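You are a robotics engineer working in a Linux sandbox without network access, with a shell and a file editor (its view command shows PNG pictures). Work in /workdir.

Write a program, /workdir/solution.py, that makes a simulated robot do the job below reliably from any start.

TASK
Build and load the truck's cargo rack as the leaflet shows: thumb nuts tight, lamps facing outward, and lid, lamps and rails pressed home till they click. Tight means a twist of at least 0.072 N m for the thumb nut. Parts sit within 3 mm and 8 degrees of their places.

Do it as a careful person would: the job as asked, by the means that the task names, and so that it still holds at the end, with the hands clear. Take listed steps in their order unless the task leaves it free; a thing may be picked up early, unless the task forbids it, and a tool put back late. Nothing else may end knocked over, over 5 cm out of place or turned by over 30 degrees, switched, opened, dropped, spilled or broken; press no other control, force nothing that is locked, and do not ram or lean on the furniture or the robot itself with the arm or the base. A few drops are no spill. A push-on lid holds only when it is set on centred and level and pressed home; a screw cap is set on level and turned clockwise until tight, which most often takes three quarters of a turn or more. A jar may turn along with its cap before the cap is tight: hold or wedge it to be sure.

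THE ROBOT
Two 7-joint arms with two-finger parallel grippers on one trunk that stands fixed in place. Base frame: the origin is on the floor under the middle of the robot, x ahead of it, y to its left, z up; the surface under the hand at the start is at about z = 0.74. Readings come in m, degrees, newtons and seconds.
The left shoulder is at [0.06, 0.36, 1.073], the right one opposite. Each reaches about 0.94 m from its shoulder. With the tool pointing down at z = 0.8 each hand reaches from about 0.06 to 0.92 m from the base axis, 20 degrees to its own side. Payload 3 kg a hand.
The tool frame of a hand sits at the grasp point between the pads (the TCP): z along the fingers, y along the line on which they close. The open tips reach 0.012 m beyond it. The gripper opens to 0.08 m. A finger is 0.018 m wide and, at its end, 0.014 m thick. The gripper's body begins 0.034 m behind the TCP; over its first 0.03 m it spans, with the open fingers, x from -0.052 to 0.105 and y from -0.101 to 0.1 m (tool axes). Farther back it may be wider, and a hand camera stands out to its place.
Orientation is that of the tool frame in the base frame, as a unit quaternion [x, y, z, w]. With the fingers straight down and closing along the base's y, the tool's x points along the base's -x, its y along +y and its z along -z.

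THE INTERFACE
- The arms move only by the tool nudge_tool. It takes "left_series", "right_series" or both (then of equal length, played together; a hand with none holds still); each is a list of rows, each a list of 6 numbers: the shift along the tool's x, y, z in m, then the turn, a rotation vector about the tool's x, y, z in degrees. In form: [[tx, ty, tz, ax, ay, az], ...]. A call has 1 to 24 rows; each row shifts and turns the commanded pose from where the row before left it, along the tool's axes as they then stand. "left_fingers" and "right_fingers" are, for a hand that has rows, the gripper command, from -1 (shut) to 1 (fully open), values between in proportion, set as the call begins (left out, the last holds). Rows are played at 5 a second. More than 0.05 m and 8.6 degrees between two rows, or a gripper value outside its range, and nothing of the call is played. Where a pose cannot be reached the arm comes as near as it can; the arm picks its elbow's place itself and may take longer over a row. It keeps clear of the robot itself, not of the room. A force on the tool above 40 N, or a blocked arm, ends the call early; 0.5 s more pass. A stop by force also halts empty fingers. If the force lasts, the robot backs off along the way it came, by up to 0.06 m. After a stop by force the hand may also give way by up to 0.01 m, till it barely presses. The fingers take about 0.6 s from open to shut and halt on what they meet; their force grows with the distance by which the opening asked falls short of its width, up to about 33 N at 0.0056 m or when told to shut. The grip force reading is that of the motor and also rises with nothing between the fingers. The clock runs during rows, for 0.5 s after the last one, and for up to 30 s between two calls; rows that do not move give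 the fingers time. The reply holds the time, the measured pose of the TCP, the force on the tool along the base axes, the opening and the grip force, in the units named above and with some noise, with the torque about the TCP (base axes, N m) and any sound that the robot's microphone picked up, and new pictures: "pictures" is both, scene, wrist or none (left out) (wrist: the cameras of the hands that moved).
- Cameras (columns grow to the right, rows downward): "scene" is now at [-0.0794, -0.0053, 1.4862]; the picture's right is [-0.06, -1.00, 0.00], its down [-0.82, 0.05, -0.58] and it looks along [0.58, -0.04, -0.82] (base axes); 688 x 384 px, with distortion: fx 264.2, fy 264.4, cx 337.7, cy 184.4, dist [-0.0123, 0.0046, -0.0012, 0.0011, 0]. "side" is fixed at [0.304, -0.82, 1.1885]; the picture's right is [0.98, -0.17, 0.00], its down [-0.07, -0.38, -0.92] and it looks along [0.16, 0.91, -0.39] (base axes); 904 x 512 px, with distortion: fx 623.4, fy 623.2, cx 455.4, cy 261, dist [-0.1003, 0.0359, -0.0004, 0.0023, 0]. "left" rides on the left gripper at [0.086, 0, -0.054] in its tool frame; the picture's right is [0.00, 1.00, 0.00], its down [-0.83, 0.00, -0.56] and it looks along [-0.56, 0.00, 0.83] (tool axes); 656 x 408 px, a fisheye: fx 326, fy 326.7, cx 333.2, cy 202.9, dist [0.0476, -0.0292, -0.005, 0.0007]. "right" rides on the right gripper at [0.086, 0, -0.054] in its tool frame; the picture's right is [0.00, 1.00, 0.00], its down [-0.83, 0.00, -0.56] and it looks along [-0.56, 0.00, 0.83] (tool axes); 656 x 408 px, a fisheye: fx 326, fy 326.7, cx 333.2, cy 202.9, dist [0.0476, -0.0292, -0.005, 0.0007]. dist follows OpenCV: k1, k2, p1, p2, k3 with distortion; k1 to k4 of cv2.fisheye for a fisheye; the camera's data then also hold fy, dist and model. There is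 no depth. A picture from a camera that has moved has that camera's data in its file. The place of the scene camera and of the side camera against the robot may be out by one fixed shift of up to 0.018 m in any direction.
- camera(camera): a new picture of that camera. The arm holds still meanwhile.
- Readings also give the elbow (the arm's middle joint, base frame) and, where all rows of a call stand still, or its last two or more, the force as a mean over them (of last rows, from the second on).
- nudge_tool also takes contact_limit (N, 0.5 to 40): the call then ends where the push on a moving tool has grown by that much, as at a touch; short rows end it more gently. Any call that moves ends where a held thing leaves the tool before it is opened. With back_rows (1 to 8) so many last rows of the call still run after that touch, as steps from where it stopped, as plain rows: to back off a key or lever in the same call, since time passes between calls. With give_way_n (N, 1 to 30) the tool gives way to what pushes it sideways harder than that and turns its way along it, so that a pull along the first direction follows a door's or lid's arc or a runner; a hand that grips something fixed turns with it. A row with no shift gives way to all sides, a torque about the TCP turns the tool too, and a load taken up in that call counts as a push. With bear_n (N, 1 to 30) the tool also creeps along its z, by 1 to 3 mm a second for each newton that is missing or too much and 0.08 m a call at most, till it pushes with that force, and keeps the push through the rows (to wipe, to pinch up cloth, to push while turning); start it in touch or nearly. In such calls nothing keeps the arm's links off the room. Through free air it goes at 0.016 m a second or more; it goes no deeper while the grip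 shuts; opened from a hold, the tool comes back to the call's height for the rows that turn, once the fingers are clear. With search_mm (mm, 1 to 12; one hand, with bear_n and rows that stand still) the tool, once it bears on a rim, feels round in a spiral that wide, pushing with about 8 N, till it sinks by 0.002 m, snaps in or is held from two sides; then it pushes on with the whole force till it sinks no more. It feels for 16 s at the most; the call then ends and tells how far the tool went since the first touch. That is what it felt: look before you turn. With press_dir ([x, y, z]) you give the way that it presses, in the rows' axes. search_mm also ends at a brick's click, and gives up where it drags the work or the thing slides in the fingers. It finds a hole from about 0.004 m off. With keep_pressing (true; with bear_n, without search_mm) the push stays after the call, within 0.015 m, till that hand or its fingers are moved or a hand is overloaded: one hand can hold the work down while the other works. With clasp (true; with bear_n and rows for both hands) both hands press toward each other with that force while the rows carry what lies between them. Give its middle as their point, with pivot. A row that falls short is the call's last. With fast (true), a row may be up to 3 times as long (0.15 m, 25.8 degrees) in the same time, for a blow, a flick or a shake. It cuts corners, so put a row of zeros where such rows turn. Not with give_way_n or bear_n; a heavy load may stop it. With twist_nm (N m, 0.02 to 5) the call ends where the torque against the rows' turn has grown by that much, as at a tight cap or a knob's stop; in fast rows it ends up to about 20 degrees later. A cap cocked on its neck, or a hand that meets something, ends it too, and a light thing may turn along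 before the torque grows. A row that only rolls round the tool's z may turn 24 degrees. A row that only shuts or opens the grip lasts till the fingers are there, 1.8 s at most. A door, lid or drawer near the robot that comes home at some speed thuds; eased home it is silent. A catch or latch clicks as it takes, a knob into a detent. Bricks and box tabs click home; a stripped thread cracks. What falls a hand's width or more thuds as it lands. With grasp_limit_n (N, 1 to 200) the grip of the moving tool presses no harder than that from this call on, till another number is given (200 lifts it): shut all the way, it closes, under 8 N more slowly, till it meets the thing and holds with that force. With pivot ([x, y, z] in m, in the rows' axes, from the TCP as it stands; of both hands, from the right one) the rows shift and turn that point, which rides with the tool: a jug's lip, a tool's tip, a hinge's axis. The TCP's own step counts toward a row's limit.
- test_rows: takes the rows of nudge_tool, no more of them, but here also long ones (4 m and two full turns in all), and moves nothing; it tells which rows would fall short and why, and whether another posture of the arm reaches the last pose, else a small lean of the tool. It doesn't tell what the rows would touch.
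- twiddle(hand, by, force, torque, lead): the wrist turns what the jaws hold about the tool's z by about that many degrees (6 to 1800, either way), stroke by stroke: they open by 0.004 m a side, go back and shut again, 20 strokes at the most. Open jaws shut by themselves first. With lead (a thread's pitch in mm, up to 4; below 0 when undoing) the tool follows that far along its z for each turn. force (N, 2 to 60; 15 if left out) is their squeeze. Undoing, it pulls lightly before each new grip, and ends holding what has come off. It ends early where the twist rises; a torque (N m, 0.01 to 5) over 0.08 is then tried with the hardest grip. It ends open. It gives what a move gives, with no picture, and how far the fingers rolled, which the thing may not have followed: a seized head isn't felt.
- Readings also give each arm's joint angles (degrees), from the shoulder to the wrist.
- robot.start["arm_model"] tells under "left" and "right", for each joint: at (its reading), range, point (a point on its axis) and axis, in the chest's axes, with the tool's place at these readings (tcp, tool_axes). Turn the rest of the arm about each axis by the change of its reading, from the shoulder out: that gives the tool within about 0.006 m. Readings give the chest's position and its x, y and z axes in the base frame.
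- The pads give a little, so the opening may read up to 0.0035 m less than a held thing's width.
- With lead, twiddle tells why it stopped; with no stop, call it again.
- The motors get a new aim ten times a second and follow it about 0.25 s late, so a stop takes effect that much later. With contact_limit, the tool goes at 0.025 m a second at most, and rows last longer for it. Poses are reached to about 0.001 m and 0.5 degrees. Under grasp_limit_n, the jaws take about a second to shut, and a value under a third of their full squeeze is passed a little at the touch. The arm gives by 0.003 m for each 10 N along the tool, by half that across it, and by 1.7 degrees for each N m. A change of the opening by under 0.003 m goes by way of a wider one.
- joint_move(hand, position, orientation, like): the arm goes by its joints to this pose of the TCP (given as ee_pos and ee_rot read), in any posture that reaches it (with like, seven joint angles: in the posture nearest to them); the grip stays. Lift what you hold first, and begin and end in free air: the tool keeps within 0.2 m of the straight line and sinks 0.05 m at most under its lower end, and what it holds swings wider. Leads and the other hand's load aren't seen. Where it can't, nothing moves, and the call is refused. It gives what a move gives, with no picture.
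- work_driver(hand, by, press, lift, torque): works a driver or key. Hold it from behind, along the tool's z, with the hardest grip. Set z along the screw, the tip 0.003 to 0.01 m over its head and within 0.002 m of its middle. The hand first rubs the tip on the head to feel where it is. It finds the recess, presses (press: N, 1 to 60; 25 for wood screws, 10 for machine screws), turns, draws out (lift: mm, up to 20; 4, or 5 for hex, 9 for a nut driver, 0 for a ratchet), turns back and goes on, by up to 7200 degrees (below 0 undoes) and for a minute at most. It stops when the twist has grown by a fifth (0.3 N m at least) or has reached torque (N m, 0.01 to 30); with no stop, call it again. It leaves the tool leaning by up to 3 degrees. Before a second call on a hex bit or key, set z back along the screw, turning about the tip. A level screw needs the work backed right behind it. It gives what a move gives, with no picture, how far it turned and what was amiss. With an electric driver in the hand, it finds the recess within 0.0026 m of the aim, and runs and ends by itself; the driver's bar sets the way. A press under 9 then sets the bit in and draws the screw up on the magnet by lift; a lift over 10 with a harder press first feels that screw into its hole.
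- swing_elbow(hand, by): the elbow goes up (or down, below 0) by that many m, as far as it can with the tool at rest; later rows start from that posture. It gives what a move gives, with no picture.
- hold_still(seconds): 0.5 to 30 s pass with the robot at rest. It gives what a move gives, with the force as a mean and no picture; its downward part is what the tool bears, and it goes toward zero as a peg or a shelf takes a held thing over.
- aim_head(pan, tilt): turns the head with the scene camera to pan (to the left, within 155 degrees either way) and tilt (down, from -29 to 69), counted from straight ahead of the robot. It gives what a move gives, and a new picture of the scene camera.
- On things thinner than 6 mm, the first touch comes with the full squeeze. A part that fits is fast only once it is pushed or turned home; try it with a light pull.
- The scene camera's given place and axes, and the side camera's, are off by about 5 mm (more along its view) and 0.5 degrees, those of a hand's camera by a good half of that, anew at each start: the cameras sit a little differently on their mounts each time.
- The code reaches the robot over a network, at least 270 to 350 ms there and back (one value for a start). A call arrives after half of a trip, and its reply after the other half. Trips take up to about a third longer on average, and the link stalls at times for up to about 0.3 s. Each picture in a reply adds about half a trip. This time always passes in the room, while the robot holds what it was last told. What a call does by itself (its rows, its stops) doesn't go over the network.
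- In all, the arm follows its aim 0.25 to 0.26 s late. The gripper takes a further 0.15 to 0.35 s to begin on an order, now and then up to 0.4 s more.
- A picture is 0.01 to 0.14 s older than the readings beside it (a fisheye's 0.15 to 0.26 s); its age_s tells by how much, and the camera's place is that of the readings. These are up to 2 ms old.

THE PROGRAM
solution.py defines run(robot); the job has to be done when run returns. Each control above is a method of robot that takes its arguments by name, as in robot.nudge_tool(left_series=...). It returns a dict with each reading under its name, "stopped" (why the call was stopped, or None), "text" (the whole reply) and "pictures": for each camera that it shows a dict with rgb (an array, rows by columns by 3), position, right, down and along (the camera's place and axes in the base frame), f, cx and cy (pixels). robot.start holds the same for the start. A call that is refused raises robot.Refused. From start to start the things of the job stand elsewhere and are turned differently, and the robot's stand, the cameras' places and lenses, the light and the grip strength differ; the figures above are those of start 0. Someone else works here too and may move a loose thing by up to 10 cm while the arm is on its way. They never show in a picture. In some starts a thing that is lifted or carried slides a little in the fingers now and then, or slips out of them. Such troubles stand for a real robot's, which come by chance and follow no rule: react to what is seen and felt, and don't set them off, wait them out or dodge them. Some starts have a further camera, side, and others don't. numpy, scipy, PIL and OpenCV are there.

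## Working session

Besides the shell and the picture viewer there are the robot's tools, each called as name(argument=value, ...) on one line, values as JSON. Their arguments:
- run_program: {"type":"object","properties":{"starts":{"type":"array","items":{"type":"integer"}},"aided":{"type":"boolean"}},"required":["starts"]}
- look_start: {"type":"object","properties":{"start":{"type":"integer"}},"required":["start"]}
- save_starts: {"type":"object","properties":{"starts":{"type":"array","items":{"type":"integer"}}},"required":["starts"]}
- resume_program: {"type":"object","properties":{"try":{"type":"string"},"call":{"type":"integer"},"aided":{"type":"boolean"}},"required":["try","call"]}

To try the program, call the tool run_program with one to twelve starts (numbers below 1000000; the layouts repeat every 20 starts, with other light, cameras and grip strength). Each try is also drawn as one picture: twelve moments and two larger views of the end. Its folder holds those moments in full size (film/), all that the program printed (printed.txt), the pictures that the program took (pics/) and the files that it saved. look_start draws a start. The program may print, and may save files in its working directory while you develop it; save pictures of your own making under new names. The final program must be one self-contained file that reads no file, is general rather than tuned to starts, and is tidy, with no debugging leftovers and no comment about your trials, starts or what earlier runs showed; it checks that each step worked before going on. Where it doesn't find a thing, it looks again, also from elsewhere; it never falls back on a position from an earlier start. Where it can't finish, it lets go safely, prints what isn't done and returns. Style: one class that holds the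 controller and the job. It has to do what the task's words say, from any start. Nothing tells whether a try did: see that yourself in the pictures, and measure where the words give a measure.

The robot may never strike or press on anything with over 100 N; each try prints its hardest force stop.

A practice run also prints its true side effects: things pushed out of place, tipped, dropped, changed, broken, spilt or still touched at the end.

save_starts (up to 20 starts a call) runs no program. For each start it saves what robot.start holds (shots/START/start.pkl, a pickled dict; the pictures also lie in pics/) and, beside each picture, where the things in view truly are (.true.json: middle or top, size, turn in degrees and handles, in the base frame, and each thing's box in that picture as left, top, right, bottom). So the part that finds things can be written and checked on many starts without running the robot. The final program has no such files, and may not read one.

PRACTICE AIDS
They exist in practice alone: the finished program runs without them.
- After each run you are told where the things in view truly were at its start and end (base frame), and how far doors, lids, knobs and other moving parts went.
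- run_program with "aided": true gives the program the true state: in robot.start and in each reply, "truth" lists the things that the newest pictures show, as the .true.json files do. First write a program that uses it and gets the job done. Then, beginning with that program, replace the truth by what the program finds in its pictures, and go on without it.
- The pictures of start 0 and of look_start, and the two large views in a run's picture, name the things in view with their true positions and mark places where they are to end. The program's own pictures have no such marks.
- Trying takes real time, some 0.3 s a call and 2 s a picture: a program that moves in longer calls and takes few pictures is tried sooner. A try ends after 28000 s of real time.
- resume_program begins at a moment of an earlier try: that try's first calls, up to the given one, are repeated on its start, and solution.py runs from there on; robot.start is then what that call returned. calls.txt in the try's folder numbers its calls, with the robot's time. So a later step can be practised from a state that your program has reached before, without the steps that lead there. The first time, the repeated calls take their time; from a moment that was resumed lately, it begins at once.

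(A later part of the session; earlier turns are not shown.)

```bash
cd /workdir/dev; python3 sm.py -q '020_start60' '020_start61' '020_start62' 020_start71 020_start78| cut -c1-420
```

```text
== 020_start60
 36 nut    l c4 L0.73 C0.70 G-0.8 DROP:thumb nut -0.0599 [0.673 0.267 0.858] THUD !!42 dropped on purpose D0.67
      55 EXAMINE thumb nut [0.672 0.269 0.748] [0.657 673 269 749 0.02 -0.02 1] [0.632 672 269 755 -0.00 0.02 -1] [0.542 674 268 750 -0.64 0.04 0.768]
 82 blue   l c1 L0.69 C0.59 G-0.2 D0.60 H0.25 @-0.2,-0.4,0.4 @-0.2,-0.7,0.3 D0.59 C0.31
106 red c  l c2 L0.70 C0.67 G0.5 DROP:red can -0.01196 [0.496 0.266 0.864] !!112 dropped on purpose D0.60
      124 EXAMINE red can [0.496 0.268 0.764] [0.583 496 268 764 -0.00 -0.01 1] [0.323 495 267 758 -0.983 0.08 0.169] [0.318 492 267 759 0.992 0.06 -0.105]
179 exting r c1 L0.49(0.4,0.8,7.3) C0.50 G-1.0 DROP:extinguisher 0.6585 [0.409 -0.09 0.865] !!185 dropped on purpose D0.57
      197 EXAMINE extinguisher [0.32 -0.07 0.747] [0.529 321 -65 747 0.451 0.892 -0.03] [0.367 324 -63.6 747 -0.965 0.261 0.04]
202 exting l c21 TILT90 WAY:relay steady to [0.584 0.231 0.74] 0 w 13.93 [-5.83 -0.00 9.68] L0.53 C0.52 G-1.1 H0.30 G-1.0 ELBOW:0.1314 ELBOW:0.03179 [-0.01 -0.121 -0.213 0.167 0.08 0.03]
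      221 EXAMINE extinguisher [0.584 0.231 0.763] [0.593 583 232 763 0.00 -0.00 1]
273 lamp   r c3 L0.62 C0.56 G-1.5 DROP:lamp -0.2805 [0.613 -0.121 0.838] !!279 dropped on purpose D0.56 ELBOW:0.1021 ELBOW:0.05406 [0.299 0.201 -0.1 -0.254 -0.03 -0.159]
      292 EXAMINE lamp [0.611 -0.13 0.748] [0.513 611 -129 747 1 -0.01 -0.01] [0.244 611 -129 749 -0.986 0.06 0.153]
298 lamp   r c22 TILT90 WAY:relay steady to [0.413 -0.07 0.754] 0.09712 w 9.5 [5.8 -0.00 3] L0.57 C0.52 G-0.5 H0.30 G-1.1 ELBOW:0.1088 ELBOW:0.03931 [-0.0998 -0.142 -0.00 -0.04 -0.05 0.106] D0.45 H0.47 @-0.0,0.1,0.1* D0.51 C0.47 ELBOW:0.1341 ELBOW:0.01582 [0.00 0.2 -0.00 -0.115 -0.115 -0.114]
321 lamp   l c6 L0.60 C0.60 G-1.4 D0.52 H0.46 SLID0.51(0.2,0.5,-0.4) @-0.8,-0.3,-0.2* D0.59 C0.54 ELBOW:0.1792 ELBOW:0.06185 [-0.297 -0.101 -0.302 -0.115 -0.114 -0.00]
334 rail   l c0 L0.39 C0.56(1.5,0.1,8.8,0.1) G0.1 D0.42 H0.41 SLID0.47(0.8,-0.0,-5.2) @0.5,0.2,-0.8* D0.54 C0.48
346 rail   l c4 L0.37 C0.52(2.5,-0.2,8.6,-0.1) G0.1 D0.48 H0.46 SLID0.51(0.3,-0.2,-5.2) @-1.4,-0.1,-1.4* D0.57 C0.51
== 020_start61
 22 ladder r c14 L0.64 C0.67 G-0.9 D0.59 H0.49 SLID0.55(-0.4,-0.0,4.7) @0.3,-0.6,0.4 @0.5,-0.1,0.4 D0.69 C0.43
 47 nut    l c4 L0.71 C-0.37 !!48 the thumb nut has moved D0.69
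      60 EXAMINE thumb nut [0.609 0.215 0.748] [0.633 609 216 748 0.01 -0.01 1] [0.617 609 216 754 0.01 -0.01 -1] [0.51 610 217 749 -0.511 0.04 0.858]
 63 nut    l c4 WAY:alone steady to [0.485 -0.03 0.772] 0.02847 w 21.8 [-0.00 -0.00 16] L0.63 C0.63 G-0.9 DROP:thumb nut 0.2654 [0.576 0.15 0.865] THUD !!69 dropped on purpose D0.69 ELBOW:0.1576 ELBOW:0.04046 [0.281 0.105 -0.299 0.02 -0.113 -0.113]
      82 EXAMINE thumb nut [0.558 0.113 0.748] [0.584 558 113 749 -0.02 -0.01 1] [0.566 558 113 754 -0.01 0.01 -1] [0.483 558 115 752 -0.973 0.01 -0.229]
 97 blue   l c1 L0.65 C0.55 G-0.4 D0.54 H0.24 @-0.8,0.5,0.1 @-0.5,0.0,0.1 D0.58 C0.32
122 red c  l c1 L0.66 C0.65 G0.2 D0.52 H0.39 @-0.2,0.4,-12.9 @0.5,0.6,-12.8 D0.53 H0.19 SLID0.35(-0.5,0.3,11.2) @-0.5,0.6,-8.5 @-0.6,0.4,-8.6 D0.57 H0.21 SLID0.37(-0.4,0.0,11.6) @-0.1,-0.0,-0.5 @0.3,0.5,-0.7 D0.58 C0.52
143 box    l c3 L0.45 C0.51 G-0.2 DROP:cool box 0.8356 [0.407 -0.01 0.865] !!149 dropped on purpose D0.61
      161 EXAMINE cool box [0.417 0.01 0.776] [0.419 417 5.8 777 0.07 -0.08 0.994] [0.245 418 5.42 773 -0.04 0.05 0.998] [0.103 422 25.7 769 -0.04 -0.04 0.999]
164 box    l c6 TILT6 lean0>6 WAY:alone unsteady to [0.476 0.24 0.74] 0 w 33.6 [0.238 -0.63 22.9] L0.47 C0.44 G-0.2
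      175 EXAMINE cool box [0.476 0.24 0.755] [0.499 475 241 755 0.00 0.00 1] [0.498 475 241 755 -0.00 -0.00 1] [0.393 475 241 755 -0.01 -0.01 -1]
178 box    l c1 WAY:alone steady to [0.422 0.03 0.755] 0.06259 w 33.3 [0.00 0 25] L0.48 C0.51 G0.0 D0.44 H0.29 @-1.0,0.1,1.1 @-0.9,-0.2,0.9 D0.54 C0.25(-0.8,0.2,-2.4,0.3)
230 bottle r c1 L0.56 C0.56 G-0.5 DROP:gas bottle -0.2126 [0.399 -0.228 0.845] !!236 dropped on purpose D0.60
      248 EXAMINE gas bottle [0.411 -0.191 0.75] [0.481 410 -191 752 0.963 0.268 -0.03] [0.467 410 -191 752 -1 0.00 -0.03]
      251 EXAMINE lamp [0.387 -0.145 0.748] [0.489 387 -144 749 0.05 0.928 0.37] [0.489 387 -144 749 0.05 0.928 0.369] [0.299 387 -145 748 -0.08 -0.941 0.328]
256 bottle l c11 TILT90 WAY:relay steady to [0.491 0.234 0.74] 0 w 25.42 [-4.72 -0.00 3] L0.54 C0.51 G-0.9 H0.29 G-0.6
      274 EXAMINE gas bottle [0.491 0.234 0.764] [0.457 493 233 763 -0.00 0.01 1] [0.452 493 233 763 -0.00 -0.00 1]
289 lamp   l c85 TILT72 lean45>27 WAY:alone steady to [0.491 0.234 0.74] 0 w 13.8 [-0.1 5.27 24.7] L0.58 C0.59 !!291 the hand met something short of the lamp D0.61
      304 EXAMINE lamp [0.387 -0.145 0.748] [0.502 387 -144 749 0.05 0.928 0.369] [0.297 387 -144 747 -0.06 -0.97 0.236] [0.222 388 -142 746 -0.997 0.05 0.06]
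307 lamp   r c90 TILT72 lean15>57 WAY:alone steady to [0.38 -0.252 0.74] 0 w 13.8 [-0.1 5.52 20.9] L0.64 C0.62 !!309 the hand met something short of the lamp D0.60
      321 EXAMINE lamp [0.387 -0.145 0.748] [0.55 387 -144 748 0.08 0.929 0.363] [0.276 383 -143 751 -0.03 0.995 0.09] [0.233 387 -142 747 -0.972 0.00 0.233]
324 lamp   l c88 TILT72 lean15>57 WAY:alone steady to [0.491 0.234 0.74] 0 w 13.8 [-0.1 5.52 20.9] L0.58 C0.60 !!326 the hand met something short of the lamp D0.60
      339 EXAMINE lamp [0.387 -0.145 0.748] [0.538 387 -144 749 0.0955 0.936 0.339] [0.323 387 -145 751 -0.963 0.269 -0.02] [0.298 387 -145 749 -0.152 -0.933 0.327]
342 lamp   l c100 TILT72 lean30>42 WAY:alone steady to [0.569 0.216 0.74] 0 w 13.8 [-0.1 3.56 38.6] L0.60 C0.60 !!344 the hand met something short of the lamp D0.61
      357 EXAMINE lamp [0.387 -0.145 0.748] [0.552 387 -144 749 0.09 0.941 0.325] [0.312 387 -145 751 -0.958 0.287 0.01] [0.303 386 -145 746 -0.319 -0.916 0.243]
360 lamp   l c103 TILT72 lean15>57 WAY:alone steady to [0.485 0.234 0.74] 0 w 13.8 [-0.1 2.97 34.3] L0.58 C0.61 !!362 the hand met something short of the lamp D0.59
      375 EXAMINE lamp [0.387 -0.145 0.748] [0.5 388 -144 749 0.07 0.937 0.342] [0.498 388 -144 749 0.07 0.937 0.342] [0.344 387 -146 748 -0.316 -0.908 0.276]
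378 lamp   r c107 TILT72 lean15>57 WAY:alone steady to [0.383 -0.255 0.74] 0 w 13.8 [-0.1 2.97 34.3] L0.61 C0.62 !!380 the hand met something short of the lamp GIVEUP:lamp ELBOW:0.1816 ELBOW:0.06805 [-0.00 -0.0996 0.2 -0.00 0.00 -0.00]
386 lamp   l c112 TILT71 lean0>1 WAY:alone steady to [0.49 0.234 0.743] 72 w 13.8 [0.02 5.33 18.9] L0.60 C0.51 !!388 the hand met something short of the lamp D0.61(-4.0,1.9,-0.7)
425 lamp   r c3 L0.62 C0.57 G-1.6 DROP:lamp 0.8332 [0.432 -0.111 0.865] THUD !!431 dropped on purpose D0.61
      443 EXAMINE lamp [0.387 -0.145 0.748] [0.508 387 -144 748 0.06 0.935 0.348] [0.341 387 -146 748 -0.274 -0.907 0.321] [0.27 387 -146 749 -0.988 0.03 0.15]
446 lamp   r c114 TILT72 WAY:alone steady to [0.498 0.237 0.743] 72 w 13.8 [-0.1 4.3 18.5] L0.58 C0.54 !!448 the hand met something short of the lamp D0.61(-2.2,0.9,-0.3) ELBOW:0.1138 ELBOW:0.05216 [0.02 -0.4 -0.0991 -0.01 -0.114 0.114]
      461 EXAMINE lamp [0.387 -0.145 0.749] [0.479 387 -144 748 0.07 0.935 0.349] [0.477 387 -144 748 0.07 0.934 0.35] [0.339 387 -146 749 -0.2 -0.915 0.35]
465 lamp   l c68 TILT72 lean15>57 WAY:alone steady to [0.479 0.246 0.74] 0 w 13.8 [-0.1 12.2 20.2] L0.62 C0.62 G-1.4
      475 EXAMINE lamp [0.479 0.246 0.757] [0.606 479 245 757 0.01 -0.00 1] [0.315 474 245 758 0.00 -0.737 0.676] [0.261 482 244 754 -0.03 0.725 0.689]
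490 rail   l c0 L0.43 C0.53(0.7,-0.3,7.3,-0.0) G0.4 D0.46 H0.40 SLID0.45(0.0,-0.2,-4.5) @1.1,0.4,-1.0* D0.52 C0.43 ELBOW:0.1245 ELBOW:0.05246 [-0.483 0.422 -0.297 0.237 -0.249 -0.08]
== 020_start62
 34 nut    l c4 L0.71 C0.67 G-0.8 DROP:thumb nut 0.1191 [0.524 0.189 0.865] THUD !!40 dropped on purpose D0.66
      52 EXAMINE thumb nut [0.54 0.173 0.748] [0.567 540 174 748 -0.01 -0.01 1] [0.552 540 174 754 -0.00 0.01 -1] [0.464 539 176 752 -0.948 -0.02 -0.317]
 79 blue   l c1 L0.70 C0.69 G-0.3 D0.57 H0.23 @0.2,0.8,-0.1 @-0.1,0.2,-0.1 D0.59 C0.36(-1.1,0.6,1.3,-4.2)
104 red c  l c2 L0.71 C0.63 G0.0 DROP:red can 0.5326 [0.514 0.11 0.865] !!110 dropped on purpose D0.60 ELBOW:0.1379 ELBOW:0.05988 [0.07 0.123 -0.2 -0.00 -0.00 -0.00]
      123 EXAMINE red can [0.438 0.13 0.758] [0.612 438 131 758 1 -0.01 -0.01] [0.482 438 131 757 -1 0.01 0.02] [0.316 440 131 764 0.04 0.08 0.996]
129 red c  l c15 TILT90 WAY:relay steady to [0.506 0.213 0.74] 0 w 16.6 [9.1 -0.00 9.67] L0.60 C0.62 G-0.2 H0.37 G-0.6
      147 EXAMINE red can [0.506 0.213 0.763] [0.568 506 214 764 0.00 -0.01 1] [0.288 501 218 759 -0.999 -0.03 0.02] [0.27 501 217 759 0.998 0.05 0.02]
201 exting r c1 L0.55 C0.57 G-1.1 DROP:extinguisher -0.03493 [0.738 -0.193 0.862] !!207 dropped on purpose D0.56
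      219 EXAMINE extinguisher [0.738 -0.194 0.764] [0.471 738 -193 764 -0.00 -0.00 1] [0.471 738 -193 764 -0.00 0.00 1] ELBOW:0.1049 ELBOW:0.04353 [-0.165 -0.251 0.0992 0.08 -0.143 0.00]
271 lamp   r c3 L0.55 C0.56 G-1.3 DROP:lamp -0.2925 [0.43 0.01 0.837] !!277 dropped on purpose D0.55
      289 EXAMINE lamp [0.429 0.01 0.757] [0.607 430 12.5 758 0.00 0.01 1]
== 020_start71
 46 nut    l c4 L0.61 C0.62 G-0.8 DROP:thumb nut 0.7242 [0.634 0.06 0.865] THUD !!52 dropped on purpose D0.59 ELBOW:0.1219 ELBOW:0.06933 [-0.129 1.11 0.0978 -0.113 -0.02 0.00]
      65 EXAMINE thumb nut [0.611 0.04 0.763] [0.487 610 38.9 763 -0.04 0.03 0.999] [0.485 610 38.7 762 0.03 0.02 0.999] [0.463 611 38.7 768 0.03 -0.00 -0.999]
 68 nut    l c14 TILT3 lean0>3 WAY:alone unsteady to [0.695 0.123 0.74] 0 w 21.95 [-0.33 0.357 19.4] L0.59 C0.49 G-1.2 !!73 stopped in row 7 (left hand): the held thing left the tool;  D0.60 ELBOW:0.1725 ELBOW:0.05194 [-0.04 0.822 -0.602 -0.113 -0.02 0.00]
      86 EXAMINE thumb nut [0.61 0.04 0.769] [0.497 609 42.5 762 -0.01 0.05 0.999] [0.488 609 42.4 762 -0.03 0.02 0.999] [0.464 609 42.3 768 0.04 0.00 -0.999]
 89 nut    l c14 TILT3 lean0>3 WAY:alone unsteady to [0.695 0.123 0.74] 0 w 21.8 [-0.05 0.481 19.3] L0.51 C0.53 G-0.9
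      100 EXAMINE thumb nut [0.695 0.123 0.748] [0.571 695 124 748 0.00 -0.01 1] [0.56 695 124 754 0.00 -0.01 -1] [0.482 696 125 750 -0.521 -0.03 0.853]
154 box    r c2 L0.43 C0.46 G0.0 DROP:cool box 0.7119 [0.501 -0.01 0.865] !!160 dropped on purpose D0.51
      172 EXAMINE cool box [0.501 -0.00 0.777] [0.403 502 -0.671 778 -0.01 -0.02 1] [0.368 502 -0.54 778 -0.00 0.01 1] [0.224 502 -0.836 775 -0.04 0.06 -0.997]
      187 EXAMINE cool box [0.713 0.192 0.756] [0.477 714 193 754 0.00 0.00 1] [0.477 714 193 754 -0.00 -0.00 1] [0.391 714 192 754 0.01 0.01 -1]
190 box    l c1 WAY:alone steady to [0.512 0.06 0.754] 0.0747 w 33.3 [0.00 0.00 25] L0.44 C0.52 G-0.1 D0.41 H0.26 @-0.3,0.5,0.8 @-0.3,-0.4,0.8 D0.47 C0.29(1.2,0.1,-3.3,-0.6)
203 lid    r c3 L0.75 C0.78 G-0.9 D0.37 H0.44 SLID0.56(0.0,-0.0,2.4) @0.7,0.6,0.2* D0.49 C0.74 ELBOW:0.1131 ELBOW:0.0281 [-0.497 -0.02 -0.403 0.08 -0.08 0.00]
241 bottle r c0 L0.55 C0.56 G-0.7 DROP:gas bottle 0.6543 [0.476 -0.02 0.865] !!247 dropped on purpose D0.51
      259 EXAMINE gas bottle [0.414 -0.01 0.751] [0.485 414 -5.21 752 -0.367 -0.929 -0.05] [0.481 414 -5.2 752 -0.999 0.00 -0.05]
280 bottle r c17 TILT90 WAY:relay steady to [0.458 -0.222 0.74] 0 w 25.42 [-4.72 -0.00 3] L0.44 C0.45 G-0.7 H0.22 G-0.6
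      298 EXAMINE gas bottle [0.458 -0.222 0.764] [0.521 459 -221 763 0.01 -0.01 1]
350 lamp   r c4 L0.55 C0.56 G-1.3 DROP:lamp -0.06012 [0.374 -0.202 0.86] !!356 dropped on purpose D0.51
      368 EXAMINE lamp [0.373 -0.203 0.757] [0.54 373 -202 757 0.01 -0.01 1] [0.258 374 -198 757 0.01 -0.824 0.566]
371 lamp   r c4 WAY:alone steady to [0.497 -0.09 0.754] 0.1311 w 13.8 [0 -0.00 28] L0.57 C0.54 G-1.3 D0.52 H0.47 SLID0.52(0.1,0.5,-0.1) POP @-1.4,0.1,-0.1 D0.56 C0.53 PRESS:lamp D0.55
== 020_start78
 47 nut    l c4 L0.62 C0.53 G-0.6 DROP:thumb nut 0.7313 [0.601 -0.02 0.865] !!53 dropped on purpose D0.68
      65 EXAMINE thumb nut [0.643 -0.05 0.751] [0.579 644 -47 751 -1 0.00 -0.01] [0.423 644 -48.4 753 0.126 0.103 -0.987] [0.404 643 -48.7 751 -0.753 0.06 0.655]
 68 nut    r c43 TILT90 lean0>38 WAY:alone steady to [0.393 0.01 0.745] 52 w 21.97 [-9 0.01 13] L0.64 C0.57 G-1.6
      78 EXAMINE thumb nut [0.397 0.00 0.75] [0.558 398 0.127 750 -0.839 0.02 0.544] [0.415 397 0.293 750 -0.992 0.00 0.13] [0.399 399 -1.2 752 -0.095 -0.03 -0.995]
 81 nut    r c19 TILT52 lean0>52 WAY:alone steady to [0.398 0 0.74] 0 w 21.95 [-7.71 0.01 15.9] L0.58 C0.55 G-1.5
      91 EXAMINE thumb nut [0.398 0 0.748] [0.636 397 0.902 748 0.01 -0.03 1] [0.613 397 1.1 754 0.04 -0.01 -0.999] [0.485 399 1.21 749 -0.616 -0.06 0.786]
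107 blue   l c1 L0.64 C0.59 G-0.5 D0.53 H0.23 @-1.0,0.7,0.2 @-0.4,-0.4,0.2 D0.55 C0.28
145 box    r c1 L0.47 C0.52 G0.1(-0.9,-2.2,1.1) DROP:cool box -0.02714 [0.495 -0.298 0.862] THUD !!151 dropped on purpose D0.62
      163 EXAMINE cool box [0.489 -0.298 0.754] [0.512 489 -297 755 -0.00 -0.02 1] [0.36 489 -298 754 -0.01 -0.03 -0.999] [0.351 490 -298 754 0.03 0.999 -0.03]
166 box    r c1 WAY:alone steady to [0.504 -0.01 0.754] 0.04188 w 33.3 [-0.00 0.00 25] L0.49 C0.55 G0.2 D0.40 H0.36 @-1.0,0.4,0.1 @-0.0,0.5,0.2 D0.50 C0.27
191 chest  r c7 L0.55 C-0.29 !!192 the tool chest has moved D0.59
      204 EXAMINE tool chest [0.779 -0.332 0.753] [0.559 779 -332 749 -0.03 0.01 -1] [0.534 779 -332 754 -0.01 -0.01 1] [0.522 778 -329 752 -1 -0.00 -0.02]
207 chest  r c82 TILT178 lean15>75 WAY:alone unsteady to [0.401 0.135 0.762] 90 w 21.8 [-0.315 17 1.03] L0.51 C0.31 G-0.5
      219 EXAMINE tool chest [0.41 0.126 0.762] [0.398 407 129 762 0.01 -0.999 -0.04] [0.343 407 129 762 0.02 0.999 -0.04] ELBOW:0.1859 ELBOW:0.03984 [0.04 0.411 0.0989 -0.00 0.00 0.00]
223 chest  l c50 TILT92 WAY:alone unsteady to [0.445 0.271 0.763] 92.3 w 21.8 [0.0998 -14.2 12.2] L0.55 C0.38 G-0.1
      233 EXAMINE tool chest [0.435 0.281 0.762] [0.325 434 281 762 -0.00 -0.999 -0.05] [0.323 435 280 762 0.00 0.998 -0.06]
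236 chest  l c50 TILT93 WAY:alone unsteady to [0.445 0.271 0.763] 92.84 w 21.8 [-0.03 -14.3 12] L0.45 C0.24 G-0.3 ELBOW:0.1217 ELBOW:0.06916 [-0.5 0.02 -0.0987 -0.00 0.00 -0.109]
      247 EXAMINE tool chest [0.435 0.281 0.762] [0.32 434 281 762 -0.00 0.999 -0.05] [0.318 434 281 762 -0.00 0.999 -0.05]
252 chest  r c21 TILT90 WAY:relay steady to [0.41 0.126 0.74] 0 w 21.7 [-0.00 28.8 10.8] L0.36 C0.18 !!253 the tool chest has moved D0.59
      265 EXAMINE tool chest [0.437 0.281 0.762] [0.37 434 281 762 0.00 0.999 -0.05] [0.273 437 278 762 0.00 1 0.01]
270 chest  r c21 TILT90 WAY:relay steady to [0.41 0.126 0.74] 0 w 21.7 [0.00 28.8 10.8] L0.41 C0.21 G-0.7 H0.05 G-0.4
      289 EXAMINE tool chest [0.41 0.126 0.753] [0.549 408 127 753 0.01 -0.01 1] [0.546 409 127 749 0.01 0.01 -1] [0.488 406 127 751 -1 0.01 -0.02]
306 exting r c1 L0.54 C0.51 G-0.8 D0.54 H0.47 @1.8,0.3,-11.7 @2.9,0.5,-11.7 D0.55 H0.49 @-0.7,-0.6,0.2 @-0.7,-0.3,0.2 D0.53 C0.49
322 bottle r c1 L0.62 C0.64 G-0.6 DROP:gas bottle 0.3841 [0.448 -0.216 0.865] THUD !!328 dropped on purpose D0.59
      340 EXAMINE gas bottle [0.434 -0.183 0.752] [0.463 435 -182 752 -0.556 0.831 -0.02] [0.446 435 -182 752 -1 -0.00 -0.02]
345 bottle l c11 TILT90 WAY:relay steady to [0.437 0.279 0.74] 0 w 25.42 [-4.72 -0.00 3] L0.55 C0.51 G-0.7 H0.33 G-0.7 ELBOW:0.2045 ELBOW:0.05405 [0.02 -0.329 0.285 -0.00 0.00 0.00]
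      364 EXAMINE gas bottle [0.437 0.279 0.763] [0.508 436 280 763 -0.01 -0.00 1]
367 bottle l c0 WAY:alone steady to [0.502 -0.08 0.754] 0.09505 w 25.2 [-0.00 -0.00 30] L0.53 C0.51 G-0.2 D0.48 H0.29 @-0.3,0.8,0.3 @0.4,0.2,0.2 D0.58 C0.35
418 lamp   r c4 L0.61 C0.55 G-1.3 DROP:lamp 0.6108 [0.445 -0.192 0.865] THUD !!424 dropped on purpose D0.60
      436 EXAMINE lamp [0.439 -0.238 0.747] [0.583 439 -238 746 -1 -0.02 -0.01] [0.246 439 -238 745 -0.02 -0.982 0.186] [0.208 439 -238 745 1 0.02 0.02] ELBOW:0.1269 ELBOW:0.06751 [0.0976 -0.399 0.401 -0.00 0.00 -0.00]
443 lamp   r c19 TILT90 WAY:relay steady to [0.482 -0.156 0.754] 0.1214 w 9.5 [-6 -0.00 3] L0.63 C0.62 !!445 the hand met something short of the lamp D0.60
      458 EXAMINE lamp [0.439 -0.239 0.746] [0.584 439 -238 746 -1 -0.02 -0.02] [0.257 439 -238 746 -0.02 -0.99 0.139]
464 lamp   r c49 TILT90 WAY:relay steady to [0.481 -0.156 0.754] 0.1253 w 9.5 [-6 -0.00 3] L0.62 C0.60 G-0.2 H0.20 G-1.5 ELBOW:0.1987 ELBOW:0.08146 [-0.3 -0.213 0.07 0.106 0.00 0.00] D0.46 H0.41 @1.2,-0.6,-0.6* D0.56 C0.54
485 rail   r c0 L0.42 C0.52(-0.8,0.1,7.7,-0.1) G0.6 D0.48 H0.36 SLID0.47(1.5,-0.2,-6.5) @0.7,-0.2,-1.0* D0.54 C0.46 ELBOW:0.1273 ELBOW:0.03053 [0.00 -0.00 0.1 -0.162 0.00 0.00]
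499 rail   r c4 L0.44 C0.51(-1.3,0.1,6.3,0.1) G0.2 D0.51 H0.40 SLID0.54(1.1,-0.4,-6.7) @1.6,0.0,-1.0* D0.54 C0.50
```

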